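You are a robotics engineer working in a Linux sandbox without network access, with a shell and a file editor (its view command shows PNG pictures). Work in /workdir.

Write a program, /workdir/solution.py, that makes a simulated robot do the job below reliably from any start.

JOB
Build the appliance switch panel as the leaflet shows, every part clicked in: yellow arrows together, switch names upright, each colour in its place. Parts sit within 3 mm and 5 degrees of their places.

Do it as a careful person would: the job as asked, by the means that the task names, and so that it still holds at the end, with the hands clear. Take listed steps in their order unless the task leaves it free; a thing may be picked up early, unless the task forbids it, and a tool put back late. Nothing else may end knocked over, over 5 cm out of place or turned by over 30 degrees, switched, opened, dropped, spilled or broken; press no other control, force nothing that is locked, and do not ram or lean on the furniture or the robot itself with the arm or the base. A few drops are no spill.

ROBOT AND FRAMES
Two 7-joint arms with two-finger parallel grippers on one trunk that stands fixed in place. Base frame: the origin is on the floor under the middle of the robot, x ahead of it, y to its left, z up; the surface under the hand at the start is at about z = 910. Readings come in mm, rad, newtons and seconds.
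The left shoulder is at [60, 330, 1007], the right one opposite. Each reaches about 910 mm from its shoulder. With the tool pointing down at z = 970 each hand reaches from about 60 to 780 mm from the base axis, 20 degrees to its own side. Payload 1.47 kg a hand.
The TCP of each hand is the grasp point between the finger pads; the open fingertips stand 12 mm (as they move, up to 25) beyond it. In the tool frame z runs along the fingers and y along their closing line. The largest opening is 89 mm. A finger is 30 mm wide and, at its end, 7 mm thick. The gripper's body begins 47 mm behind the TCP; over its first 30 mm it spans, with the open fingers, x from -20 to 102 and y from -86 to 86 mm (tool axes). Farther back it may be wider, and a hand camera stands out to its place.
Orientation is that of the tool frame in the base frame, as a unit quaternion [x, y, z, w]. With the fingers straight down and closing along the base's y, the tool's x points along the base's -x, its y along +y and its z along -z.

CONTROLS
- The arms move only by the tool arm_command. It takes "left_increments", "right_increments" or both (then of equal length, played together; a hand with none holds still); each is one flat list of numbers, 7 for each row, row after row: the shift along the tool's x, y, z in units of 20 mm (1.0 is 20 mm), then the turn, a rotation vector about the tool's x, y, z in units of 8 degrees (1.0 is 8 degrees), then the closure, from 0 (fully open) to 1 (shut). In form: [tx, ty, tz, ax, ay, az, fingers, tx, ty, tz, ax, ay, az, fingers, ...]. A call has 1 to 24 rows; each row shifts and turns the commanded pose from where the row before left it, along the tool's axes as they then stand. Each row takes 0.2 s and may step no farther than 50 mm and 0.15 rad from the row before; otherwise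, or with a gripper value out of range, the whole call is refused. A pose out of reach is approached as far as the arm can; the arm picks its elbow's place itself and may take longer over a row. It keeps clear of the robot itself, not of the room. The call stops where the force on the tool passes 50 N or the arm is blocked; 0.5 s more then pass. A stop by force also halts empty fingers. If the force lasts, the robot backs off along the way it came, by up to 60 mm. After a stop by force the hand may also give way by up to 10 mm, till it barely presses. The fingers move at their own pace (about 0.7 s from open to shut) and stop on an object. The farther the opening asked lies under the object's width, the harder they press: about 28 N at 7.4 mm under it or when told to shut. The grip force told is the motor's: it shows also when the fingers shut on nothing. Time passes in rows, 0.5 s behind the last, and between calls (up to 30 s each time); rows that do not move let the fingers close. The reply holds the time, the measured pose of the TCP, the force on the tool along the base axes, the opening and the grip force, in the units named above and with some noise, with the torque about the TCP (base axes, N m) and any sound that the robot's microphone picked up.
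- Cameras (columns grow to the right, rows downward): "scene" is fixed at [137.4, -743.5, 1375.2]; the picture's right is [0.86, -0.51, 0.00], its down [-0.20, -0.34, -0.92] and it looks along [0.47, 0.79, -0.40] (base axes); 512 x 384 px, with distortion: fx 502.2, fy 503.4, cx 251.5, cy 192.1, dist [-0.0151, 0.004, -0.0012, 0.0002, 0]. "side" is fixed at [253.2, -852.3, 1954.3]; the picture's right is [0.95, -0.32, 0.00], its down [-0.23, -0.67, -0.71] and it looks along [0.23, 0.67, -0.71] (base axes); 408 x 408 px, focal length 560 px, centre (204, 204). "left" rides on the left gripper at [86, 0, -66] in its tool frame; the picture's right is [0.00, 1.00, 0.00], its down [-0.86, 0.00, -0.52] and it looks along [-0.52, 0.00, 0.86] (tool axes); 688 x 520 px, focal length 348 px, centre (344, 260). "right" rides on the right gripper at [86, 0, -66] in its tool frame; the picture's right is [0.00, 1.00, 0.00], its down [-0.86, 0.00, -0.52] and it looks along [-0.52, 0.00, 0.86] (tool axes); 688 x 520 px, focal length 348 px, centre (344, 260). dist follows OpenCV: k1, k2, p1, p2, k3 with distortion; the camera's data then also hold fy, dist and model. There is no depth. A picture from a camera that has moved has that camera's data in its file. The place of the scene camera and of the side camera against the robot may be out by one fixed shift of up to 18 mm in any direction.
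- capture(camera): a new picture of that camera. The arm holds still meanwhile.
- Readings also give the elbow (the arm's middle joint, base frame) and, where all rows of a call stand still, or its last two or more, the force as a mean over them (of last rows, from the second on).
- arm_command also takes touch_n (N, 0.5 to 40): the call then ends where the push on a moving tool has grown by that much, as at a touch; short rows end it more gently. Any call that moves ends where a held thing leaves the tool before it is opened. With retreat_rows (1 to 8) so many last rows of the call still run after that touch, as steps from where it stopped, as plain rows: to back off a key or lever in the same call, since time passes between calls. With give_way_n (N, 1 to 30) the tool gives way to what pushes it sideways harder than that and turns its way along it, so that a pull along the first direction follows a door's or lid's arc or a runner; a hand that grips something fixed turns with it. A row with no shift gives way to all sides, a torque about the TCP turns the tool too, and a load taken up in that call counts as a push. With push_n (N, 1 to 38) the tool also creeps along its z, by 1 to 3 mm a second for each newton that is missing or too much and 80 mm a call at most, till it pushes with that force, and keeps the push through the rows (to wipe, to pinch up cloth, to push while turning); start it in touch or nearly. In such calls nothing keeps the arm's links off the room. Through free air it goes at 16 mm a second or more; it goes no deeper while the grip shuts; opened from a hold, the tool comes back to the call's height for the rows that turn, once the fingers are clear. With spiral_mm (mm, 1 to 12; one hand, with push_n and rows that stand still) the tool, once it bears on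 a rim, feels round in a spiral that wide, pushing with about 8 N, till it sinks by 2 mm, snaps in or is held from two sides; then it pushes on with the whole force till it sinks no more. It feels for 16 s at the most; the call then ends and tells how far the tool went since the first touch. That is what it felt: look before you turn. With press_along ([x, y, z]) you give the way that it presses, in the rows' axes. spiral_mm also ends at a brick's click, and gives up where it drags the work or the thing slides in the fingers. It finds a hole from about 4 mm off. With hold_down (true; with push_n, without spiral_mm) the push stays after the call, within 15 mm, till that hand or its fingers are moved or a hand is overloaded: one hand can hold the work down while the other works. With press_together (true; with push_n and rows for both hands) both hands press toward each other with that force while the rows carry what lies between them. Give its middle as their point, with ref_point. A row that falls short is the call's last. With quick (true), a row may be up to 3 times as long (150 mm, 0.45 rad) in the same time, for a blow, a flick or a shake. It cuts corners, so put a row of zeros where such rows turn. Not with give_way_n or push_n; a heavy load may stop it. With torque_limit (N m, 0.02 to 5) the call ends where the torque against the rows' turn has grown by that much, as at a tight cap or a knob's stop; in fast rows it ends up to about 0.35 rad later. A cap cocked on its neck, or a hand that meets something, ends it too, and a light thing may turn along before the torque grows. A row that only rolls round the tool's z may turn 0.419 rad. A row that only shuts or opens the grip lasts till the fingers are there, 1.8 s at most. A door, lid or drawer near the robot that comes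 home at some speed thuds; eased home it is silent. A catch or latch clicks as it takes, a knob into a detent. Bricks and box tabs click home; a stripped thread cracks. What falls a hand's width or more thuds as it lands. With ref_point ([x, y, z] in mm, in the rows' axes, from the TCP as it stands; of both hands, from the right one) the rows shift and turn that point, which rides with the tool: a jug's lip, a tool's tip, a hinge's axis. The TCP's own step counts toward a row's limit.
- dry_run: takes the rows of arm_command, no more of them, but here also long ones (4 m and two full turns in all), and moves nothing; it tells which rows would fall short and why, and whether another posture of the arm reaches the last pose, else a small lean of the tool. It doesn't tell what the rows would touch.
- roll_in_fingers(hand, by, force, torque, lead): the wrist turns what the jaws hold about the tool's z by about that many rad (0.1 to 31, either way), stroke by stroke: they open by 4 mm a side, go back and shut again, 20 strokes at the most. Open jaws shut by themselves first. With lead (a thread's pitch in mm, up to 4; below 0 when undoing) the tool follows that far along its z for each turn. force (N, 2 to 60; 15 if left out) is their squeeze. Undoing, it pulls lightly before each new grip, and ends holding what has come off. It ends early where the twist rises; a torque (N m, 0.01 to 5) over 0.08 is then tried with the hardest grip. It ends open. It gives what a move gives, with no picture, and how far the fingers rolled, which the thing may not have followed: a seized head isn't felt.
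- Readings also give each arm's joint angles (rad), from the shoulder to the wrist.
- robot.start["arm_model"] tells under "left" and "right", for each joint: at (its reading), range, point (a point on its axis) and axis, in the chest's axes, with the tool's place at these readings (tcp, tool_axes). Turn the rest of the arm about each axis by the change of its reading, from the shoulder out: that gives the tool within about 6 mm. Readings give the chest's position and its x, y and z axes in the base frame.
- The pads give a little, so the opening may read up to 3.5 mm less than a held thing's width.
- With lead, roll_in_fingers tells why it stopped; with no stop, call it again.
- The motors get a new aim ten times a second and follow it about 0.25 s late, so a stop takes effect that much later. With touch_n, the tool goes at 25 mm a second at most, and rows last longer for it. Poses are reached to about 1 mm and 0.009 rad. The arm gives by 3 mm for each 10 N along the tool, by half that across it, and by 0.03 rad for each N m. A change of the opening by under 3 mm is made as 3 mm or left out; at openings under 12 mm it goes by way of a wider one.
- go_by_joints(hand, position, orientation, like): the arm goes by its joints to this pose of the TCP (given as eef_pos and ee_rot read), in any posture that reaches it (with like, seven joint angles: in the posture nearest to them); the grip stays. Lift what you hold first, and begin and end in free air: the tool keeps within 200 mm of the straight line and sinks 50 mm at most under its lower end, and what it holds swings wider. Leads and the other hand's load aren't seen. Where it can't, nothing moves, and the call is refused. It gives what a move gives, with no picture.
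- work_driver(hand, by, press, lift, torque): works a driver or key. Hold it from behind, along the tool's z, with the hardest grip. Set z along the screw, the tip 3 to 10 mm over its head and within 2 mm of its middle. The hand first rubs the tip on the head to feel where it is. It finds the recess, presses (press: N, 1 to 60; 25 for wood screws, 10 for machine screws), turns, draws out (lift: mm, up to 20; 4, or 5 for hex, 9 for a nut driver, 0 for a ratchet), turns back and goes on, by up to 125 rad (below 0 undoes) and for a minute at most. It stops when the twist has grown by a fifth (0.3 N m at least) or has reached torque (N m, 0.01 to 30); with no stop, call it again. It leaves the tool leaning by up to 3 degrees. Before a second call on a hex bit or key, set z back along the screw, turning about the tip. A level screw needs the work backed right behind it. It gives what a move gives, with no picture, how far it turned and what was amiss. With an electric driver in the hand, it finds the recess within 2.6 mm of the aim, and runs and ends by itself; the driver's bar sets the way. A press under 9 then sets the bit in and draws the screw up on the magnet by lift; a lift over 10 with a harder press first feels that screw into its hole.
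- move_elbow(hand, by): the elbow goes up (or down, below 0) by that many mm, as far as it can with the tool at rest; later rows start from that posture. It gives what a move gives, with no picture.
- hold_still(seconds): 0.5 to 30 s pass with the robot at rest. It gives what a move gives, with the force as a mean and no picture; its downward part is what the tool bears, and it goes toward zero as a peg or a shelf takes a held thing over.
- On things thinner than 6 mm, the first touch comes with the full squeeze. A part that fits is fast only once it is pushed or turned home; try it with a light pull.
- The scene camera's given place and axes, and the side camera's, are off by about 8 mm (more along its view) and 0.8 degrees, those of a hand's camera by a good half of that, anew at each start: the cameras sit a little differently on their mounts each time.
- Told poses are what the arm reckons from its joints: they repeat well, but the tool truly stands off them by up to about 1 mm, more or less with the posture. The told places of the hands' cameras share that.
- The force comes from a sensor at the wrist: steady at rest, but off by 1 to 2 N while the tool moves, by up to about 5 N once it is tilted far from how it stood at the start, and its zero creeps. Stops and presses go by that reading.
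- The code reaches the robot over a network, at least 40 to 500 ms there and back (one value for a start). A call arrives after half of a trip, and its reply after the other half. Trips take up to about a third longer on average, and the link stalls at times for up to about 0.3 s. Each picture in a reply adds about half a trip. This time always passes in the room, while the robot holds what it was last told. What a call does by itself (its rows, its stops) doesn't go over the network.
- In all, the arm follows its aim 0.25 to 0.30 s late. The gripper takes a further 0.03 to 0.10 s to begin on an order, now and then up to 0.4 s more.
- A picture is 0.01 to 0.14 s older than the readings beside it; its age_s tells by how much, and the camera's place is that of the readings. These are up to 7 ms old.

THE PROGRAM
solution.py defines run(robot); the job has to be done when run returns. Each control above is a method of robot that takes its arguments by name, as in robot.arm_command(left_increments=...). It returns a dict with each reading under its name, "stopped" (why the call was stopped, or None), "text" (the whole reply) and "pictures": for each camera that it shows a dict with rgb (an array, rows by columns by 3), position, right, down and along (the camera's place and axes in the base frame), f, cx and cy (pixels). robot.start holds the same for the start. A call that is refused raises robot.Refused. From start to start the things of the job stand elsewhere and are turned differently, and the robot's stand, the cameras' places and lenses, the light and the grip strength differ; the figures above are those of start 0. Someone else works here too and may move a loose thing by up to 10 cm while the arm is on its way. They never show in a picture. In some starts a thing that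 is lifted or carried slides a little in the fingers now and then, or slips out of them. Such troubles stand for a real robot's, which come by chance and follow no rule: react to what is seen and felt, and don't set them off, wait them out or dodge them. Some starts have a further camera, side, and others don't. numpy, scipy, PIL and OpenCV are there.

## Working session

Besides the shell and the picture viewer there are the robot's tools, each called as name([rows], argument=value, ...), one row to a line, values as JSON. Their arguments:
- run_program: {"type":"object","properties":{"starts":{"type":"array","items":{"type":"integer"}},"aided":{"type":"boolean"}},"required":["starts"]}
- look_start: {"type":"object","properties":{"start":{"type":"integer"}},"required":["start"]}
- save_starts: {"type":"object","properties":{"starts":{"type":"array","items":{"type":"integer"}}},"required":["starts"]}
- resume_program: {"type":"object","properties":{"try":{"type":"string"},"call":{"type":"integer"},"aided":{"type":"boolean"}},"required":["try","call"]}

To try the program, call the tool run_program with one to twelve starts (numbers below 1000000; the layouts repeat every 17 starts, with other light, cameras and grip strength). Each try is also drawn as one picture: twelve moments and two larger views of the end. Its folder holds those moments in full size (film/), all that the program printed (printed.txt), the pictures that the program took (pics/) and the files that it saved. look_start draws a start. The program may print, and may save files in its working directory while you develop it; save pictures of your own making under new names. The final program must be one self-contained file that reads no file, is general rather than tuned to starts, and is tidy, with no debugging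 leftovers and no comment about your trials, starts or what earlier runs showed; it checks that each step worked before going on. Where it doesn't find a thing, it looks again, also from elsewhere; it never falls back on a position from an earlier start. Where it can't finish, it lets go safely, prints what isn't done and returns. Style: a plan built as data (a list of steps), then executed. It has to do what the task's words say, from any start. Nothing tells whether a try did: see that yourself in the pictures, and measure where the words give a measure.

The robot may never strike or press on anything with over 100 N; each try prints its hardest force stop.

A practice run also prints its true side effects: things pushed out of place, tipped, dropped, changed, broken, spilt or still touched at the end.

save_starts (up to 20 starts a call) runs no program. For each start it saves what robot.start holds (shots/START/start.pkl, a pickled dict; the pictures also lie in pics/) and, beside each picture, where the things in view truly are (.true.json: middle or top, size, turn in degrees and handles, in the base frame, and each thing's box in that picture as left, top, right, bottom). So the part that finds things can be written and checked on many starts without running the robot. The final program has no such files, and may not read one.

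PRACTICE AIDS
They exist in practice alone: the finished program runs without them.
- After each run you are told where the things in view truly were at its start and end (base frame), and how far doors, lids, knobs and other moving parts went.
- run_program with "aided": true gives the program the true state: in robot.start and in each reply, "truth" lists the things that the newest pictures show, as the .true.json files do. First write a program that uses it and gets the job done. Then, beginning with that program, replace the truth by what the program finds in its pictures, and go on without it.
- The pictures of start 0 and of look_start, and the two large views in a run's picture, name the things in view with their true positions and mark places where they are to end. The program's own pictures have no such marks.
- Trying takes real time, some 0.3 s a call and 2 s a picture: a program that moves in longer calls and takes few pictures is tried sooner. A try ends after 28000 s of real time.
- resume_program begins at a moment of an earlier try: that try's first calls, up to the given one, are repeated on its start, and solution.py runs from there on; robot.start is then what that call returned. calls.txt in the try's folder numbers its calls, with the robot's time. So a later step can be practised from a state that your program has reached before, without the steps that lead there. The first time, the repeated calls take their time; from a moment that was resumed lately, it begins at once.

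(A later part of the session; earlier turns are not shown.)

```bash
cd /workdir && cat src/p3.py
```

```text
# ------------------------------------------------------------------------------------- reaching

JOINT_RANGES = np.array([(-3.054, 3.054), (-2.024, 2.059), (-3.054, 3.054), (-0.052, 3.159),
                         (-3.054, 3.054), (0.15, 2.75), (-3.054, 3.054)]).T
UPPER_ARM, FOREARM, HAND = np.array([(52.5, 0, 293), (-77.5, 0, 342.5), (-76, 0, 246.8)])
WIDE_OPEN = 89.0
SWIVELS = np.radians([10, -15, 35, 60])
DOWNWARD = turn(Y, 180)
LENS = pose([(0, -0.857, -0.5153), (1, 0, 0), (0, -0.5153, 0.857)], (85.6, 0, -65.5))   # in the tool's frame


def angle_about(axis, start, end):
    return np.arctan2(dot(np.cross(start, end), axis), dot(start, end))


class Arm:
    """The geometry of one arm."""

    def __init__(self, name, side):
        self.name, self.side = name, side
        self.shoulder = np.array([60.0, 330 * side, 1007])
        self.signs = np.array([-side, 1, -side, 1, -side, 1, -side])
        self.rest = shift(280, 480 * side, 1230) @ turn(Z, 150 * side) @ DOWNWARD

    def links(self, angles):
        """The poses of the forearm and of the wrist, both at the wrist's centre, and of the tool."""
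        a = [pose(rotation(angle[..., None] * axis))
             for angle, axis in zip(np.moveaxis(angles * self.signs, -1, 0), (Z, Y, Z, Y, Z, Y, Z))]
        forearm = shift(*self.shoulder) @ a[0] @ a[1] @ a[2] @ shift(*UPPER_ARM) @ a[3] @ shift(*FOREARM)
        wrist = forearm @ a[4] @ a[5]
        return forearm, wrist, wrist @ shift(*HAND) @ a[6] @ turn(Z, 180)

    def postures(self, tools):
        """Joint angles for each pose of the tool, and how strained they are: infinite if out of reach."""
        place, along, closing = (tools[:, None, :3, column] for column in (3, 2, 1))
        upper, lower = length(UPPER_ARM), length(FOREARM)
        upper_bend, lower_bend = np.arctan2(UPPER_ARM[0], UPPER_ARM[2]), np.arctan2(-FOREARM[0], FOREARM[2])
        swivel = -self.side * SWIVELS[:, None]
        aim = wrist = place - HAND[2] * along
        for _ in range(10):
            wrist = 0.3 * wrist + 0.7 * aim
            span, out = length(wrist - self.shoulder)[..., None], unit(wrist - self.shoulder)
            level = unit(np.cross(Z, out))
            raised = np.cos(swivel) * np.cross(out, level) - np.sin(swivel) * level
            cosine = np.clip((upper ** 2 + span ** 2 - lower ** 2) / (2 * upper * span), -1, 1)
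            elbow = cosine * out + np.sqrt(1 - cosine ** 2) * raised
            axis4, onward = np.cross(raised, out), unit(wrist - self.shoulder - upper * elbow)
            axis5 = np.cos(lower_bend) * onward + np.sin(lower_bend) * np.cross(axis4, onward)
            axis6 = unit(np.cross(axis5, along))
            aim = place - HAND[2] * along - HAND[0] * np.cross(axis6, along)
        axis3 = np.cos(upper_bend) * elbow - np.sin(upper_bend) * np.cross(axis4, elbow)
        axis2 = unit(np.cross(Z, axis3))
        axis2 *= np.where(dot(axis2, level + axis4) < 0, -1, 1)[..., None]
        axes = (Y, Z, axis2, axis3, axis4, axis5, axis6, along, -closing)
        angles = self.signs * np.stack([angle_about(axes[i + 1], axes[i], axes[i + 2]) for i in range(7)], -1)
        room = np.minimum(angles - JOINT_RANGES[0], JOINT_RANGES[1] - angles).min(-1)
        span = span[..., 0]
        strain = (0.3 * np.abs(SWIVELS - SWIVELS[0]) + 2 * np.maximum(0.45 - room, 0)
                  + np.maximum(span - 612, 0) / 40 + np.maximum(330 - span, 0) / 100
                  + np.maximum(225 - wrist[..., 0], 0) / 50)
        strain[(room < 0.1) | (span > 641) | (span < 240) | (wrist[..., 0] < 190) | (length(aim - wrist) > 1)] = np.inf
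        best = np.arange(len(tools)), strain.argmin(1)
        return angles[best], strain[best]


ARMS = Arm("left", 1), Arm("right", -1)
FOREARM_BLOCKS = np.array([block(58, 70, (-300, 50))])
WRIST_BLOCKS = np.array([block((-122, 52), 66, (-52, 90))])
TABLE_TOP = Thing(Shape([block(2000, 2000, (-200, 0))]), shift(z=TABLE))


def gripper_blocks(opening, closed=None):
    """The fingers with the way that they close, their linkage, the body and the camera, with a margin."""
    linkage = np.interp(opening, (0, 38, 89), (55, 70, 86))
    body = np.array([block(20, linkage, (-80, -30)), block(27, 52, (-75, -47)), block(37, 60, (-165, -75)),
                     block((20, 113), 15, (-110, -64)), block((-58, -36), 17, (-115, -78))])
    fingers = finger_blocks(opening) + [(-0.5, -1.2, 0), (0.5, 1.2, 0)]
    if closed:
        tips = finger_blocks(closed)[:2]
        fingers[:2] = np.stack([np.minimum(fingers[:2, 0], tips[:, 0]), np.maximum(fingers[:2, 1], tips[:, 1])], 1)
    return np.concatenate([fingers, body + [[-3], [3]]])


def gaps(poses, blocks, things, most=30):
    """How far the blocks, at each of the poses, keep from each block of the things."""
    solid_poses = np.concatenate([thing.pose @ pose(place=thing.shape.blocks.mean(1)) for thing in things])
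    solid_halves = np.concatenate([thing.shape.blocks[:, 1] - thing.shape.blocks.mean(1) for thing in things])
    halves, back = blocks[:, 1] - blocks.mean(1), inverse(solid_poses)
    centres = carry(back, carry(poses, blocks.mean(1)).reshape(-1, 3)).reshape(len(back), len(poses), len(blocks), 3)
    rough = length(np.maximum(np.abs(centres) - solid_halves[:, None, None], 0)) - length(halves)
    solid, at, piece = np.nonzero(rough < most)
    edges = np.swapaxes(back[solid, :3, :3] @ poses[at, :3, :3], 1, 2)
    crossed = unit(np.cross(edges[:, None], np.eye(3)[:, None])).reshape(-1, 9, 3)
    axes = np.concatenate([np.broadcast_to(np.eye(3), edges.shape), edges, crossed], 1)
    apart = (np.abs(axes @ centres[solid, at, piece, :, None]) - np.abs(axes) @ solid_halves[solid, :, None]
             - np.abs(axes @ np.swapaxes(edges, 1, 2)) @ halves[piece, :, None]).max((1, 2))
    result = np.full((len(poses), len(back)), float(most))
    np.minimum.at(result, (at, solid), apart)
    return result


def crowding(tools, gripper, things, least=1.0):
    """A cost for how near the gripper's blocks come to the things: infinite where they would touch."""
    room = gaps(tools, gripper, things, least + 11) - least
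    return np.where(room.min(1) < 0, np.inf, 0.7 * (np.exp(-np.maximum(room, 0) / 2.5) * (room < 11)).sum(1))


def arm_gap(arm, angles, things):
    forearm, wrist, _ = arm.links(angles)
    return np.minimum(gaps(forearm, FOREARM_BLOCKS, things).min(1), gaps(wrist, WRIST_BLOCKS, things).min(1))


def effort(arm, tools, lift, things):
    """A cost for the arm's reaching each pose of the tool, and the pose so much above it."""
    angles, low = arm.postures(tools)
    low[arm_gap(arm, angles, things) < 8] = np.inf
    return np.maximum(low, arm.postures(shift(z=lift) @ tools)[1])


DETOURS = (50, 0), (110, 0), (190, 0), (60, 40), (110, 70), (180, 150), (60, -40), (130, -80)   # up, back


def with_twins(postures):
    """The postures, and those that give the same shape of the arm with the shoulder turned half round."""
    twins = postures * (1, -1, 1, 1, 1, 1, 1) - np.pi * np.sign(postures) * (1, 0, 1, 0, 0, 0, 0)
    return np.r_[postures, twins[(np.abs(twins[:, :3]) < JOINT_RANGES[1, :3] - 0.45).all(1)]]


def joint_route(arm, start, goal, opening, things, load=None):
    """Postures from one to another, between which the joints can go evenly without touching anything.

    The load is a thing whose pose is given in the tool's frame.
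    """
    def room(angles):
        tools = arm.links(angles)[2]
        least = np.minimum(gaps(tools, gripper_blocks(opening), things).min(1), arm_gap(arm, angles, things))
        return least if load is None else np.minimum(least, gaps(tools @ load.pose, load.shape.blocks, things).min(1))

    ends = arm.links(np.array([start, goal]))[2]
    end_room = room(np.array([start, goal]))

    def free(first, last):
        angles = np.linspace(first, last, 6 + int(np.abs(first - last).max() / 0.04))[1:-1]
        from_ends = length(arm.links(angles)[2][:, None, :3, 3] - ends[:, :3, 3])
        return (room(angles) >= np.minimum((0.7 * end_room + 0.15 * from_ends).min(1), 24)).all()

    vias = [shift(*(up * Z + back * unit(arm.shoulder - end[:3, 3]) * (1, 1, 0))) @ end
            for end in ends for up, back in DETOURS]
    angles, strain = arm.postures(np.array(vias))
    raised = [(swing, 0, 0.4 - swing, 1.3, 0, 1.8, (start[6] + goal[6]) / 2) for swing in (-1.4, 0, 1.4)]
    goals = with_twins(goal[None])
    nodes = np.r_[[start], goals, with_twins(angles[np.isfinite(strain)]), raised]
    travel = length((nodes[:, None] - nodes) * (1, 1, 1, 1, 0.5, 0.5, 0.2)) + 0.2
    to_go = travel[:, 1:1 + len(goals)].min(1)
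    queue, reached = [(0, 0, [0])], set()
    while queue:
        _, gone, route = heappop(queue)
        if route[-1] not in reached and (len(route) == 1 or free(*nodes[route[-2:]])):
            if 0 < route[-1] <= len(goals):
                return list(nodes[route])
            reached.add(route[-1])
            for node, way in enumerate(travel[route[-1]]):
                heappush(queue, (gone + way + to_go[node], gone + way, route + [node]))
    return None


def viewpoints(point, distance, things):
    """Poses of the tool from which the camera has a clear look at a point, and their sight lines."""
    slants = np.concatenate([np.eye(4)[None], chain(turn(Z, np.arange(0, 360, 30)), turn(Y, [25, 45]))])
    lenses = chain(shift(*point), slants, DOWNWARD, turn(Z, np.arange(0, 360, 30)), turn(X, -6), shift(z=-distance))
    tools = lenses @ inverse(LENS)
    good = (tools[:, 2, 2] < -0.55) & np.isfinite(crowding(tools, gripper_blocks(WIDE_OPEN), things, 18))
    around = point + grid((-14, 14), (-14, 14), (6,))
    for thing in things:
        back = inverse(thing.pose)
        good &= blocked(carry(back, around), carry(back, lenses[:, None, :3, 3]), thing.shape.blocks).sum(1) < 2
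    return tools[good], unit(lenses[good, :3, 3] - point)


# ------------------------------------------------------------------------------------- gripping

@dataclass
class Grips:
    """Ways to grip a thing across one width, as poses of the tool in the thing's frame."""
    poses: np.ndarray
    costs: np.ndarray
    width: float
    opening: float   # of the fingers as they come
    square: bool = True   # whether the jaws meet the thing's faces squarely, and so do not turn it

    @property
    def gripper(self):
        return gripper_blocks(self.opening, self.width)


def pad_on(face, tips):
    """For poses of the fingertips, the share of a face's points that the pads cover."""
    points = carry(inverse(tips), face)
    return ((np.abs(points[..., 0]) < 14.5) & (points[..., 2] < -0.3) & (points[..., 2] > -30)).mean(1)


def side_grips(blocks, spare, across=np.eye(4), aside=0, least=50):
    """Grips on blocks from all round, closing along the y of across, the pads covering at least so many mm2.

    Those cost least that would still hold well after the thing slid toward the fingertips.
    """
    points = carry(inverse(across), corners(blocks)).reshape(-1, 3)
    (low, high), sizes = (points.min(0), points.max(0)), np.ptp(points, axis=0)
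    face = grid(np.linspace(low[0], high[0], 12), (0,), np.linspace(low[2], high[2], 12))
    tips = chain(shift(*(low + high) / 2), turn(Y, np.arange(0, 360, 7.5)), turn(Z, [0, 180]),
                 pose(place=grid(np.arange(-12, 13, 6), (0,), np.arange(-2, 15, 2))))
    covered, after_slide = (pad_on(face, tips @ shift(z=-slide)) * sizes[0] * sizes[2] for slide in (0, 6))
    firm = covered > least
    poses = across @ shift(y=aside) @ tips[firm] @ shift(z=-fingertip(sizes[1]))
    return Grips(poses, 25 / covered[firm] + 45 / (after_slide[firm] + 30), sizes[1], sizes[1] + spare)


def rough_grips(part):
    """Grips with level jaws at any angle to a part's faces, for where there is no room for a square one."""
    for yaw in range(0, 180, 15):
        grips = side_grips(part.shape.blocks, 9, inverse(part.pose) @ shift(*part.middle) @ turn(Z, yaw), least=110)
        yield replace(grips, costs=grips.costs + grips.width / 20, square=False)


def top_grips(width, depths, spare, limit=-np.inf):
    """Grips from the front with which a part can go home, the fingers reaching so deep at most.

    Behind the part's front the fingers stay beyond a limit in x, so as not to land on its neighbour.
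    """
    poses, costs = [], []
    for (rank, depth), lean, flip in product(enumerate(depths), np.arange(-24, 25, 6), (0, 180)):
        slope = np.tan(np.radians(abs(lean)))
        corner = min(15, depth / max(3 * slope, 1e-6)) * np.sign(lean)
        tips = shift(corner, 0, -depth) @ turn(Y, 180 + lean) @ shift(x=15 * np.sign(lean))
        pad = carry(tips, grid(np.arange(-15, 16), (0,), np.arange(-15, 1)))
        aside = max(limit - pad[pad[:, 2] < 0.5, 0].min(), 0)
        poses.append(shift(x=aside) @ tips @ turn(Z, flip) @ shift(z=-fingertip(width)))
        costs.append(abs(lean) / 14 + 1.5 * rank)
    return Grips(np.array(poses), np.array(costs), width, width + spare)


def small_part_grips(shape):
    """The square grips on a small part, the best sort first: on its head's ends, then across all of it."""
    head = shape.blocks[:1]
    return [side_grips(head, 14), side_grips(head, 11, aside=3), side_grips(head, 11, aside=-3),
            side_grips(shape.blocks, 16, turn(X, 90)), side_grips(shape.blocks, 14, turn(Z, 90))]


HOME_GRIPS = {FRAME: top_grips(32.6, (15, 10, 3.8), 14), PLATE: top_grips(26.2, (8.5,), 16),
              MODULE: top_grips(38, (9,), 12, -10.5), CARRIER: top_grips(26, (9,), 12)}
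SIDE_GRIPS = {MODULE: small_part_grips(MODULE), CARRIER: small_part_grips(CARRIER)}
PICK_LIFT = 45


@dataclass
class Move:
    """One carrying of a part by one arm with one grip."""
    arm: Arm
    grips: Grips
    grip: np.ndarray
    target: np.ndarray
    cost: float


def moves(start, targets, grips, things, lift=PICK_LIFT, target_costs=0, homing=False):
    """The moves that take a part from its pose to one of the targets, the easiest first."""
    picks = start @ grips.poses
    costs = grips.costs + np.maximum(0.75 + picks[:, 2, 2], 0)
    if not homing:
        places = targets[0] @ grips.poses
        costs = costs + np.maximum(0.75 + places[:, 2, 2], 0) + np.where(places[:, 2, 2] > -0.3, np.inf, 0)
        costs[costs < np.inf] += crowding(places[costs < np.inf], grips.gripper, [TABLE_TOP], 2)
    costs[picks[:, 2, 2] > -0.4] = np.inf
    costs[costs < np.inf] += crowding(picks[costs < np.inf], grips.gripper, things)
    order = np.argsort(costs)[:np.isfinite(costs).sum()]
    kept = order[np.unique(np.round(grips.poses[order, :3, :3], 2) + 0, axis=0, return_index=True)[1]]
    found = []
    for arm in ARMS if len(kept) else ():
        to_pick = costs[kept] + effort(arm, picks[kept], PICK_LIFT, things)
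        for i in np.argsort(to_pick)[:min(np.isfinite(to_pick).sum(), 18 if homing else 8)]:
            tools = targets @ grips.poses[kept[i]]
            totals = to_pick[i] + target_costs + effort(arm, tools, lift, things)
            if not homing:
                totals += crowding(tools, grips.gripper, things, 2)
            found += [Move(arm, grips, grips.poses[kept[i]], target, total)
                      for target, total in zip(targets, totals) if total < np.inf]
    return sorted(found, key=lambda move: move.cost)
```

```bash
cd /workdir && sed -n 1,330p src/p4.py
```

```text
# ------------------------------------------------------------------------------------ the robot

class Setback(Exception):
    """Something is not as expected, so that the table has to be looked over again."""


class Slip(Setback):
    """The part has left the fingers."""


class Rig:
    """The robot, of which one arm works while the other rests."""

    def __init__(self, robot):
        self.robot, self.readings, self.arm = robot, robot.start, ARMS[1]
        self.cameras = {arm: Camera() for arm in ARMS}
        self.asked = {arm: WIDE_OPEN for arm in ARMS}
        self.load = None   # what the fingers hold, with its pose in the tool's frame
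        self.clicked = False

    def read(self, name):
        return np.array(self.readings[f"{self.arm.name}_{name}"], float)

    @property
    def tool(self):
        return pose(Rotation.from_quat(self.read("ee_rot")).as_matrix(), self.read("eef_pos"))

    def call(self, control, **arguments):
        try:
            reply = getattr(self.robot, control)(**arguments)
        except self.robot.Refused as refusal:
            raise Setback(f"{control} was refused: {refusal}") from None
        self.clicked |= any(line.startswith("heard") and "snap" in line for line in reply["text"].splitlines())
        self.readings = {**self.readings, **reply}
        if self.load and self.read("opening") < 5:
            self.load = None
            raise Slip("the part slipped out of the fingers")
        return reply

    def rows(self, steps, **guards):
        """Runs steps given in the tool's axes, in mm and rad; tells whether they all ran."""
        closure = np.full((len(steps), 1), 1 - self.asked[self.arm] / WIDE_OPEN)
        rows = np.c_[steps / np.repeat([20, np.radians(8)], 3), closure].ravel().tolist()
        return not self.call("arm_command", **{self.arm.name + "_increments": rows}, **guards)["stopped"]

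    def line(self, target, step=20, **guards):
        gap = difference(target, self.tool)
        count = int(np.clip(max(length(gap[:3]) / step, length(gap[3:]) / 0.1) + 1, 1, 24))
        way = nudged(self.tool, gap * np.linspace(0, 1, count + 1)[:, None])
        return self.rows(np.array([difference(at, np.eye(4)) for at in inverse(way[:-1]) @ way[1:]]), **guards)

    def settle(self, target, within, tries=3):
        """Goes to a pose nearby; small corrections are halved, since the arm overshoots them."""
        for _ in range(tries):
            gap = difference(target, self.tool)
            miss = max(length(gap[:3]), 60 * length(gap[3:]))
            if miss > within:
                self.line(target if miss > 2.5 else nudged(self.tool, 0.55 * gap), 10)

    def feel(self, target, force, within):
        """Goes toward a pose until something is touched; tells whether it got close to the pose."""
        for _ in range(2):
            if self.line(target, 2.5, touch_n=force) or length(target[:3, 3] - self.tool[:3, 3]) < within:
                return True
        return False

    def rise(self, height):
        self.line(shift(z=height) @ self.tool, 15)

    def push(self, force, way, count, sideways=0.0, **guards):
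        """Presses along a direction for so many rows, each of which may also step sideways."""
        axes = self.tool[:3, :3]
        steps = np.c_[np.broadcast_to(sideways, (count, 3)) @ axes, np.zeros((count, 3))]
        self.rows(steps, push_n=force, press_along=(way @ axes).tolist(), **guards)

    def push_home(self, way):
        """Presses ever harder until it clicks, giving way to the force that this builds up sideways."""
        for force in (12, 17, 22, 26, 30, 34, 38, 38):
            if not self.clicked:
                felt = self.read("force")
                self.push(force, way, 5, (felt - dot(felt, way) * way) / 25)
        if not self.clicked:
            self.line(pose(place=2.5 * way) @ self.tool, 0.5)

    def ease(self, way):
        """Takes the force off after a push."""
        for _ in range(3):
            self.push(1, way, 5)
            if abs(dot(self.read("force"), way)) < 5:
                break

    def fingers(self, opening):
        if opening != self.asked[self.arm]:
            self.asked[self.arm] = opening
            self.load = None if opening else self.load
            self.rows(np.zeros((2, 6)))

    def travel(self, target, things):
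        """Goes by the joints to a pose in free air, on a way that keeps clear of the things."""
        angles, strain = self.arm.postures(target[None])
        route = strain[0] < np.inf and joint_route(self.arm, self.read("joint angles"), angles[0],
                                                   float(self.read("opening")), things, self.load)
        if not route:
            raise Setback("there is no free way for the arm")
        for start, end in zip(route, route[1:]):
            for angles in np.linspace(start, end, 2 + int(np.abs(end - start)[:6].max()))[1:]:
                at = self.arm.links(angles)[2]
                if self.call("go_by_joints", hand=self.arm.name, position=at[:3, 3].tolist(), like=angles.tolist(),
                             orientation=Rotation.from_matrix(at[:3, :3]).as_quat().tolist())["stopped"]:
                    raise Setback("the arm was stopped on its way")

    def turning(self, tools):
        """How far the tool has to turn to get to each pose, from 0 to 4 for a half turn."""
        return 3 - np.einsum("nij,ij->n", tools[:, :3, :3], self.tool[:3, :3])

    def use(self, arm, things):
        if arm is not self.arm:
            self.travel(self.arm.rest, things)
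            self.arm = arm

    def look(self):
        picture = self.call("capture", camera=self.arm.name)["pictures"][self.arm.name]
        return View(picture, self.cameras[self.arm], self.tool, float(self.read("opening")))


# ------------------------------------------------------------------------------------ the table

# Where the left camera surveys from: its place, and the hand's turn and tilt. The right one mirrors it.
SURVEY = [(420, 200, 1210, 180, 31), (560, 420, 1190, 180, 31), (730, 420, 1190, 180, 31),
          (730, 230, 1190, 180, 31), (730, 40, 1190, 180, 31), (560, 40, 1190, 180, 31),
          (560, 230, 1190, 180, 31), (540, 290, 1170, 270, 8), (540, 100, 1170, 90, 8), (520, 150, 1220, 10, -22)]
NEAR_SURVEY = [(490, 100, 1180, 180, 3), (490, 350, 1180, 180, 3)]   # where parts are set down
UNEXPLORED = Thing(Shape([block((330, 900), 700, (0, 120)), block((800, 1100), 700, (0, 280))]), shift(z=TABLE))
USUAL_HEIGHTS = {FRAME: TABLE + 28, PLATE: TABLE + 33}
BOARD_PLACES = {FRAME: (-210, -40), PLATE: (215, -40)}


def heading(at):
    return np.degrees(np.arctan2(at[1, 0], at[0, 0]))


def level(at, height):
    return shift(*at[:2, 3], height) @ turn(Z, heading(at))


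class Scene:
    """What is known about the things on the table."""

    def __init__(self, rig):
        self.rig = rig
        self.panel = None   # the box with all that is clicked into it
        self.fixtures, self.loose = [], []
        self.spots = []   # bare places on the table

    def things(self, but=None):
        if self.panel is None:
            return [TABLE_TOP, UNEXPLORED]
        return [TABLE_TOP, *self.fixtures, *self.cover(but)]

    def cover(self, but=None):
        """The things that may hide another one."""
        return [thing for thing in (self.panel, *self.loose) if thing is not but]

    def on_panel(self, part):
        return length(part.middle[:2] - self.panel.pose[:2, 3]) < 100 and part.middle[2] > TABLE + 70

    def survey(self, wanted, again):
        """Looks the table over and finds the panel and the parts of the wanted shapes."""
        rig, views, stations = self.rig, [], NEAR_SURVEY * again + SURVEY
        aside = shift(*RANDOM.uniform(-25, 5, 2) * again)
        for arm in sorted(ARMS, key=lambda arm: arm is not rig.arm):
            rig.use(arm, self.things())
            rig.fingers(WIDE_OPEN)
            for x, y, z, yaw, tilt in stations:
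                lens = aside @ shift(x, y * arm.side, z) @ turn(Z, yaw * arm.side) @ turn(Y, tilt) @ DOWNWARD
                rig.travel(lens @ shift(*-LENS[:3, 3]), self.things())
                views.append(rig.look())
            learn_wood(rig.cameras[arm], views[-len(SURVEY):])
        self.interpret(views, wanted)

    def interpret(self, views, wanted):
        panel, sheets = self.find_panel_and_sheets(views, [shape for shape in (FRAME, PLATE) if shape in wanted])
        if not self.fixtures:
            self.fixtures = [self.find_board(views, sheets, panel), self.find_leaflet(views, panel)]
        known, middle = [panel, self.fixtures[1], *sheets], self.fixtures[0].pose[1, 3]
        area = (230, 860), (middle - 570, middle + 620)
        for shape in (MODULE, CARRIER):
            known += find_parts(shape, wanted.count(shape), views, known, area)
        self.panel, self.loose = panel, known[2:]
        for part in self.loose[len(sheets):]:
            self.read_name(part, views)
        spots = grid((315, 345, 375), np.arange(-360, 361, 40), (TABLE,))
        bare = foreignness(views, [], (spots[:, None] + grid((-30, 0, 30), (-30, 0, 30), (0,))).reshape(-1, 3))
        self.spots = spots[bare.reshape(len(spots), -1).mean(1) < -0.2]

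    def find_panel_and_sheets(self, views, shapes):
        """Finds the large things; the first time, that also shows how the cameras sit on their mounts."""
        overhead = [view for view in views if view.told[2, 2] < -0.98 and view.told[0, 3] < 650]
        if self.panel is None:
            panel = find_large(BOX, overhead, shift(z=TABLE + 94), np.arange(0, 90, 6))
            face_arrow(panel, views, [0, 90, 180, 270])
        else:
            area = [(place - 120, place + 120) for place in self.panel.pose[:2, 3]]
            stance = pose(self.panel.pose[:3, :3], (0, 0, self.panel.pose[2, 3]))
            panel = find_large(self.panel.shape, overhead, stance, np.arange(-30, 31, 5), area, 6)
        sheets = [find_large(shape, overhead, shift(z=USUAL_HEIGHTS[shape]), np.arange(0, 180, 6)) for shape in shapes]
        for sheet in sheets:
            sheet.pose = level(sheet.pose, USUAL_HEIGHTS[sheet.shape])
        beliefs = [stiffness(5, 3)] + [stiffness((5, 5, 0.5), (0.2, 0.2, 3))] * len(sheets)
        align([panel, *sheets], views, beliefs, (14, 12, 10, 8, 6, 4, 3, 3),
              cameras=list(self.rig.cameras.values()) if self.panel is None else [])
        for view in views:
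            view.maps.clear()
        if agreement(panel, views) < 0.6:
            raise Setback("the box is not seen clearly")
        for sheet in sheets:
            for height in (TABLE + 24, TABLE + 12, TABLE + 40, panel.pose[2, 3] + 12):
                if agreement(sheet, views, [panel]) < 0.7:
                    trial = find_large(sheet.shape, overhead, shift(z=height), np.arange(0, 180, 6), leans=6)
                    align([trial], views, [stiffness(8, 8)], (8, 6, 4, 3, 3), [panel])
                    sheet.pose = max(sheet, trial, key=lambda one: agreement(one, views, [panel])).pose
            sheet.name = "grid frame" if sheet.shape is FRAME else "face plate"
        return panel, [sheet for sheet in sheets if agreement(sheet, views, [panel]) > 0.55]

    @staticmethod
    def find_board(views, sheets, panel):
        """The parts board, starting from the frame and the plate that lie on its rails."""
        if not sheets:
            raise Setback("the parts board is not seen")
        trials = []
        for sheet in sheets:
            at = level(sheet.pose, TABLE + 9) @ turn(Z, 180 * (sheet.pose[0, 1] < 0))
            trials.append(Thing(BOARD, at @ shift(*np.negative(BOARD_PLACES[sheet.shape]))))
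            align(trials[-1:], views, [stiffness((1, 1, 0.1), (0.01, 0.01, 0.3))], (4, 3), [panel, *sheets])
        return max(trials, key=lambda trial: agreement(trial, views, [panel, *sheets], 2))

    @staticmethod
    def find_leaflet(views, panel):
        facing = [view for view in views if view.told[0, 3] > 650 or view.told[0, 2] > 0.3]
        leaflet = find_large(LEAFLET, facing, shift(z=TABLE) @ turn(X, 63.3), np.arange(-110, -69, 2),
                             ((700, 950), (-300, 300)), 6)
        align([leaflet], facing, [stiffness((10, 10, 0.5), (0.5, 0.5, 3))], (12, 8, 5, 3), [panel])
        return leaflet

    def search_panel(self, shape, seat):
        """Looks for a small part that has fallen onto the panel, or has been left in its opening."""
        panel, middle = self.panel, self.panel.pose[:3, 3]
        panel.views = []
        for _ in range(3):
            self.look_at(panel, middle, 220)
        trials = [Thing(shape, panel.pose @ shift(x, seat[1], seat[2] + 1)) for x in range(seat[0], 26, 5)]
        for trial in trials:
            align([trial], panel.views, [stiffness(2, 2)], (4, 3, 2), [panel])
        trials.append(find_small(shape, panel.views, near(middle, 78, middle[2] + np.array([0, 11])), [panel])[0])
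        scores = [agreement(trial, panel.views, [panel]) for trial in trials]
        if max(scores) > 0.75:
            self.loose.append(trials[np.argmax(scores)])

    def read_name(self, part, views):
        """Reads from the pictures which part it is and which way round; tells whether they show it well."""
        if part.shape is FRAME:
            return face_arrow(part, views, [0, 180], [self.panel])
        reader = {MODULE: read_face, CARRIER: read_colour}.get(part.shape)
        return reader is None or reader(part, views, self.cover(part))

    def look_at(self, thing, point, distance):
        """Takes a close picture of a thing: of its front if that is still unread, and from a new side."""
        rig = self.rig
        for farther in (1, 1.3, 1.6):
            tools, sights = viewpoints(point, distance * farther, self.things(thing))
            costs = crowding(tools, gripper_blocks(WIDE_OPEN), [thing], 18) + RANDOM.uniform(0, 0.1, len(tools))
            costs += 0.6 * (1 - sights[:, 2]) + 1.5 * (not thing.sure) * (1 - np.minimum(sights @ thing.pose[:3, 2], 0.8))
            for view in thing.views:
                costs += 6 * np.maximum(sights @ unit(view.pose[:3, 3] - point) - 0.65, 0)
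            costs = np.array([costs + effort(arm, tools, 30, self.things())
                              + (0.08 * rig.turning(tools) if arm is rig.arm else 0.45) for arm in ARMS])
            if np.isfinite(costs).any():
                arm, best = np.unravel_index(costs.argmin(), costs.shape)
                rig.use(ARMS[arm], self.things())
                rig.travel(tools[best], self.things())
                rig.fingers(WIDE_OPEN)
                thing.views.append(rig.look())
                return
        raise Setback("there is no place to look from")

    def inspect(self, part):
        """Measures where a part lies, and reads its name, in close pictures from two sides."""
        small, cover = part.shape in SIDE_GRIPS, self.cover(part)
        while len(part.views) < 2:
            self.look_at(part, part.middle + 20 * Z * self.on_panel(part), 165 if small else 230)
        align([part], part.views, [stiffness(2, 4) if small else stiffness(2, 1)], (6, 4, 3, 2), cover)
        if small:
            lowest = carry(part.pose, part.shape.corners)[:, 2].min()
            places = near(part.middle, 12) if lowest < TABLE + 20 else near(part.middle, 12, (lowest,))
            found = find_small(part.shape, part.views, places, cover)[0]
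            if agreement(found, part.views, cover) > agreement(part, part.views, cover) + 0.04:
                part.sure &= dot(found.pose[:3, 2], part.pose[:3, 2]) > 0.9
                part.pose = found.pose @ turn(Z, 180 * (dot(found.pose[:3, 1], part.pose[:3, 1]) < 0))
        if agreement(part, part.views, cover) < 0.6:
            raise Setback(f"the {part.name or 'part'} is not where it was")
        part.sure |= self.read_name(part, part.views)

    def inspect_box(self):
        """Measures the empty box and reads its arrow in close pictures."""
        box = self.panel
        while len(box.views) < 2 or not box.sure:
            if len(box.views) > 4:
                raise Setback("the box's arrow is not seen")
            self.look_at(box, box.pose[:3, 3], 210)
            align([box], box.views, [stiffness(2, 1)], (6, 4, 3, 2))
            box.sure = face_arrow(box, box.views, [0, 90, 180, 270])
        if agreement(box, box.views) < 0.6:
            raise Setback("the box is not where it was")

    def track_panel(self, view, held):
        """Follows the panel, which gives a little as parts are pressed into it."""
        steps = np.arange(-9, 10, 3)
        guesses = chain(self.panel.pose, pose(place=grid(steps, steps, (0,))), turn(Z, np.arange(-4, 5, 2)))
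        if refit(self.panel, guesses, view, stiffness((1, 1, 0.3), (0.15, 0.15, 0.5)), [held]) < 0.6:
            raise Setback("the panel is not where it was")

    def free_places(self, part, attitude):
        """Poses in which a part can be set down on the bare table, and a cost for each."""
        others = [*self.fixtures, *self.cover(part)]
        room = gaps(pose(place=self.spots), np.array([block(1, 1, (5, 6))]), others, 150).min(1)
        costs = np.maximum(110 - room, 0) / 60 + np.abs(np.abs(self.spots[:, 1]) - 160) / 600
        costs[room < 45] = np.inf
        chosen = []
```

```bash
cd /workdir && sed -n 331,670p src/p4.py
```

```text
        while len(chosen) < 5 and np.isfinite(costs).any():
            chosen.append((self.spots[costs.argmin()], costs.min()))
            costs[length(self.spots - chosen[-1][0]) < 100] = np.inf
        if not chosen:
            raise Setback("there is no free place on the table")
        spots, costs = map(np.array, zip(*chosen))
        poses = chain(pose(place=spots), resting(part.shape, turn(Z, np.arange(0, 360, 20)) @ attitude))
        return poses, np.repeat(costs, len(poses) // len(spots)) + RANDOM.uniform(0, 0.05, len(poses))

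    def table_moves(self, part, at, attitudes, sorts):
        """The moves that bring a part from a pose onto the bare table, with the first sort of grip that can."""
        targets = [self.free_places(part, attitude) for attitude in attitudes]
        for grips in sorts:
            found = [move for places, costs in targets
                     for move in moves(at, places, grips, self.things(part), target_costs=costs)]
            if found:
                return sorted(found, key=lambda move: move.cost)
        return []

    def rough_move(self, part):
        """A move that brings a part out of a tight place onto the bare table, lying as it does."""
        attitude = pose(part.pose[:3, :3])
        found = [move for grips in rough_grips(part) for move in self.table_moves(part, part.pose, [attitude], [grips])[:1]]
        return min(found, key=lambda move: move.cost, default=None)


# -------------------------------------------------------------------------------------- the job

@dataclass(eq=False)
class Step:
    name: str
    shape: Shape
    seat: tuple   # where the part's front ends up, from the middle of the box's rim
    aim: float = 0   # how far along x beside its seat the part enters, clear of the wall or its neighbour
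    snug: float = 0   # how far along x it is then pushed, to line it up against them

    @property
    def yaws(self):
        """The ways round that the part may go in."""
        return [0] if self.shape is FRAME or "switch" in self.name else [0, 180]


PLAN = [
    Step("grid frame", FRAME, (0, 0, 0)),
    Step("red switch", MODULE, (-25, 33, 11), 1, -1.8),
    Step("blue switch", MODULE, (0, 33, 11), 1, -1.8),
    Step("black switch", MODULE, (25, 33, 11), 0.4),
    Step("fuse module", MODULE, (-25, -33, 11), 1, -1.8),
    Step("fuse module", MODULE, (0, -33, 11), 1, -1.8),
    Step("fuse module", MODULE, (25, -33, 11), 0.4),
    Step("face plate", PLATE, (0, 0, 10)),
    Step("brown fuse carrier", CARRIER, (-25, -33, 22)),
    Step("black fuse carrier", CARRIER, (0, -33, 22)),
    Step("red fuse carrier", CARRIER, (25, -33, 22)),
]

# How far above its seat a part enters its opening, and how far above it is clear of its neighbours.
ENTRY = {FRAME: 5, MODULE: 26, PLATE: 11, CARRIER: 14}
CLEAR = {FRAME: 5, MODULE: 37, PLATE: 15, CARRIER: 14}
HOVER = 20
STANDING, LYING = np.eye(4)[None], turn(Y, [90, -90])
RUB = np.diff([(i / 8 * np.cos(0.75 * i), i / 8 * np.sin(0.75 * i), 0) for i in range(25)], axis=0)   # a small spiral
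MOST_SETBACKS, MOST_ROUNDS = 10, 24


def best_pair(found, onward, count):
    """Of so many moves to different targets, the one that is easiest together with the move onward."""
    totals = {}
    for move in found:
        target = tuple(move.target.ravel().round(1))
        if len(totals) < count and target not in totals:
            totals[target] = [(move.cost + then.cost, move) for then in onward(move.target)[:1]]
    return min(sum(totals.values(), []), key=lambda pair: pair[0], default=(0, None))[1]


class Builder:
    def __init__(self, robot):
        self.rig = Rig(robot)
        self.scene = Scene(self.rig)
        self.undone = list(PLAN)
        self.origin = None   # the part in the hand, where it was picked up, and with which grips

    def work(self):
        """Takes the steps of the plan in their order, and looks again after each setback."""
        for setbacks in range(MOST_SETBACKS + 1):
            try:
                self.let_go()
                self.scene.survey([step.shape for step in self.undone], again=setbacks > 0)
                while self.undone:
                    self.install(self.undone[0])
            except Setback as setback:
                print(f"Setback: {setback}.")
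            if not self.undone:
                break
        try:
            self.let_go()
            self.rig.travel(self.rig.arm.rest, self.scene.things())
        except Setback as setback:
            print(f"The hand did not get to its rest: {setback}.")

    def install(self, step):
        """Brings one part to its seat, by way of the table if it has to be gripped anew."""
        if step.shape is FRAME:
            self.scene.inspect_box()
        for _ in range(MOST_ROUNDS):
            part = self.likeliest(step)
            if len(part.views) < 2:
                self.scene.inspect(part)
                continue
            part, move, homing = self.next_move(part, step)
            if not self.pick(part, move):
                self.done(part, step)
            elif homing:
                self.insert(part, step, move)
            else:
                self.set_down(part, move.target)
            if step not in self.undone:
                return
        raise Setback(f"the {step.name} does not go in")

    def done(self, part, step):
        self.scene.loose.remove(part)
        self.scene.panel.shape = joined(self.scene.panel.shape, part.shape, np.array(step.seat))
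        self.undone.remove(step)
        print(f"The {step.name} is clicked in.")

    def likeliest(self, step):
        """The loose part that is most likely to be the one that a step needs."""
        def candidates():
            return [part for part in self.scene.loose
                    if part.shape is step.shape and (part.name == step.name or not part.sure)]

        if not candidates() and step.shape in SIDE_GRIPS:
            self.scene.search_panel(step.shape, step.seat)
        if not candidates():
            raise Setback(f"the {step.name} is not to be seen")
        return max(candidates(), key=lambda part: (part.name == step.name, not part.name,
                                                   round(part.pose[2, 2]), -part.middle[0]))

    def next_move(self, part, step):
        """The best move for a part: home, else upright onto the table, else down on its side in a handier
        way, else just out into the open; failing that, a move that gets a neighbour out of its way.

        Gives the part to be moved, the move and whether it goes home.
        """
        scene, sorts = self.scene, SIDE_GRIPS.get(part.shape)
        seat, grips = scene.panel.pose @ shift(*step.seat), HOME_GRIPS[part.shape]

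        def home(at):
            found = [moves(at, (seat @ way)[None], replace(grips, poses=way @ grips.poses), scene.things(part),
                           CLEAR[part.shape] + HOVER, homing=True) for way in turn(Z, step.yaws)]
            return sorted(sum(found, []), key=lambda move: move.cost)

        found = home(part.pose) if part.sure and part.pose[2, 2] > 0.8 else []
        if found:
            return part, found[0], True
        if sorts:
            move = best_pair(scene.table_moves(part, part.pose, STANDING, sorts[:3]), home, 16)
            if not move:
                found = scene.table_moves(part, part.pose, LYING, sorts)
                move = best_pair(found[::len(found) // 40 + 1],
                                 lambda at: scene.table_moves(part, at, STANDING, sorts[:1]), 12)
            move = move or scene.rough_move(part)
            if move:
                return part, move, False
        others = [other for other in scene.loose if other is not part and other.shape in SIDE_GRIPS
                  and gaps(other.pose[None], other.shape.blocks, [part], 60).min() < 60]
        for other in sorted(others, key=lambda other: length(other.middle - part.middle)):
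            scene.inspect(other)
            found = scene.table_moves(other, other.pose, LYING, SIDE_GRIPS[other.shape])
            move = found[0] if found else scene.rough_move(other)
            if move:
                return other, move, False
        raise Setback(f"no grip on the {step.name} is free")

    def pick(self, part, move):
        """Grips a part and lifts it. Gives False if it turns out to be fast in the panel."""
        rig, scene, grips = self.rig, self.scene, move.grips
        rig.use(move.arm, scene.things())
        rig.fingers(grips.opening)
        rig.travel(shift(z=PICK_LIFT) @ part.pose @ move.grip, scene.things())
        view, cover = rig.look(), scene.cover(part)
        belief = stiffness(1, 2) if part.shape in SIDE_GRIPS else stiffness(1, 0.5)
        align([part], [*part.views, view], [belief], (4, 3, 2), cover)
        if agreement(part, [view], cover, 2.5) < 0.45:
            raise Setback(f"the {part.name or 'part'} is no longer there")
        tool, part.views = part.pose @ move.grip, []
        rig.settle(shift(z=PICK_LIFT - 10) @ tool, 1, 2)
        if not rig.feel(tool, 6, 1.5):
            raise Setback("the fingers met something")
        rig.settle(tool, 0.8, 2)
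        rig.fingers(0)
        if not (grips.width - 5 if grips.square else 9) < rig.read("opening") < grips.width + 5:
            rig.fingers(grips.opening)
            raise Setback("the fingers did not close on the part")
        rig.load, self.origin = Thing(part.shape, inverse(rig.tool) @ part.pose), (part, part.pose, grips)
        if scene.on_panel(part) and not rig.feel(shift(z=8) @ tool, 6, 3):
            rig.line(tool)
            rig.fingers(grips.opening)
            rig.rise(PICK_LIFT)
            return False
        rig.load.pose = inverse(move.grip)
        rig.rise(PICK_LIFT)
        return True

    def check_hold(self, view):
        """Finds how the part sits in the fingers now; gives it as a thing in the room."""
        load, tool = self.rig.load, self.rig.tool
        held, pads = Thing(load.shape, tool @ load.pose), shift(z=fingertip(view.opening) - 5)
        swings = np.arange(-30, 31, 5) * (1 if load.shape in SIDE_GRIPS else 0.5)
        guesses = chain(tool @ pads, pose(place=grid(np.arange(-9, 10, 1.5), (0,), np.arange(-3, 13, 1.5))),
                        turn(Y, swings), inverse(pads) @ load.pose)
        refit(held, guesses, view, stiffness((1, 0.4, 0.5), (0.5, 1.5, 0.5), tool[:3, :3]))
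        load.pose = inverse(tool) @ held.pose
        return held

    def set_down(self, part, target):
        """Sets the part in the hand down at a pose, lets go and takes a picture of it."""
        rig, things, grips = self.rig, self.scene.things(part), self.origin[2]
        planned = target @ inverse(rig.load.pose)
        rig.travel(shift(z=PICK_LIFT) @ planned, things)
        if grips.square:
            self.check_hold(rig.look())
        tool = target @ inverse(rig.load.pose)
        if np.isinf(crowding(tool[None], grips.gripper, things, 0) + effort(rig.arm, tool[None], 0, things))[0]:
            lowest = [carry(at, part.shape.corners)[:, 2].min() for at in (target, planned @ rig.load.pose)]
            tool = shift(z=lowest[0] - lowest[1]) @ planned
        rig.line(shift(z=12) @ tool, 15)
        rig.feel(shift(z=-8) @ tool, 2.5, 11)
        part.pose, part.sure = rig.tool @ rig.load.pose, part.sure and grips.square
        rig.fingers(grips.opening)
        rig.rise(PICK_LIFT)
        part.views = [rig.look()]

    def insert(self, part, step, move):
        """Sets the part in the hand into its seat and presses it home."""
        rig, panel, held = self.rig, self.scene.panel, self.rig.load
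        seat, down, rig.clicked = inverse(panel.pose) @ move.target, -panel.pose[:3, 2], False
        rig.travel(shift(z=CLEAR[step.shape] + HOVER) @ move.target @ move.grip, self.scene.things(part))
        try:
            if self.lower(step, seat) and not rig.clicked:
                rig.push(8, down, 6, step.snug * panel.pose[:3, 0] / 6)
                rig.push_home(down)
            rig.ease(down)
            rig.fingers(move.grips.width + 7)
        except Slip:
            print(f"The {step.name} left the fingers over its seat.")
        part.pose = rig.tool @ held.pose
        try:
            rig.rise(30)
            if not rig.clicked:
                self.press(part, step)
        finally:
            if rig.clicked:
                self.done(part, step)

    def lower(self, step, seat):
        """Lowers the part in the hand into its opening; tells whether it is deep enough to be pushed home.

        The plate only goes down until it touches, since the fingers that hold it stand on the modules.
        """
        rig, panel, shape = self.rig, self.scene.panel, step.shape

        def tool_at(height):
            return panel.pose @ shift(step.aim, 0, height) @ seat @ inverse(rig.load.pose)

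        def above(height):
            return not rig.clicked and (inverse(panel.pose @ seat) @ rig.tool @ rig.load.pose)[2, 3] > height

        for _ in range(3):
            view = rig.look()
            self.scene.track_panel(view, self.check_hold(view))
            along, down = panel.pose[:3, 0], -panel.pose[:3, 2]
            rig.settle(tool_at(CLEAR[shape] + 4), 0.5)
            rig.push(5, down, min(CLEAR[shape] // 2 + 8, 24))
            if shape is PLATE:
                return False
            if above(ENTRY[shape] - 2):
                rig.push(10, down, 2, spiral_mm=4)
            for side in (1.5, -3):
                if above(5):
                    rig.push(5, down, 10, side * along / 10)
            if not above(0.7 * ENTRY[shape]):
                return not above(5)
            rig.ease(down)
            rig.line(tool_at(CLEAR[shape] + HOVER), 10)
        raise Setback(f"the {step.name} does not find its opening")

    def press(self, part, step):
        """Presses a part that lies in its seat with the fingertips, and rubs it in if it is caught.

        On a module they stand apart, to either side of its rocker or its slot.
        """
        rig, seat = self.rig, self.scene.panel.pose @ shift(*step.seat)
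        touches, down = top_grips(32 * (step.shape is MODULE), (0,), 0), -seat[:3, 2]
        tools = seat @ touches.poses
        tool = tools[np.argmin(touches.costs + effort(rig.arm, tools, 45, [TABLE_TOP]) + 0.1 * rig.turning(tools))]

        def height():
            return dot(tool[:3, 3] - rig.tool[:3, 3], down)

        rig.fingers(touches.opening)
        rig.travel(shift(z=45) @ tool, self.scene.things())
        if rig.feel(pose(place=-16 * down) @ tool, 5, 2):
            rig.settle(pose(place=-16 * down) @ tool, 0.7, 2)
            rig.push(6, down, 14)
            for way in (RUB, -RUB):
                if height() > 3.2 and not rig.clicked:
                    rig.push(5, down, len(way), way)
                    rig.push(6, down, 8, -way.sum(0) / 8)
            part.pose = seat @ shift(z=max(height(), 0))
            if -3 < height() < 4:
                rig.push_home(down)
            rig.ease(down)
        rig.rise(35)

    def let_go(self):
        """Puts back what the hand holds, and lifts the hand clear."""
        rig = self.rig
        if rig.tool[2, 3] < TABLE + 190:
            rig.rise(40)
        if rig.load:
            self.set_down(*self.origin[:2])


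def run(robot):
    builder = Builder(robot)
    builder.work()
    if builder.undone:
        print("Not done: " + ", ".join(step.name for step in builder.undone) + ".")
    else:
        print("The panel is built.")
```

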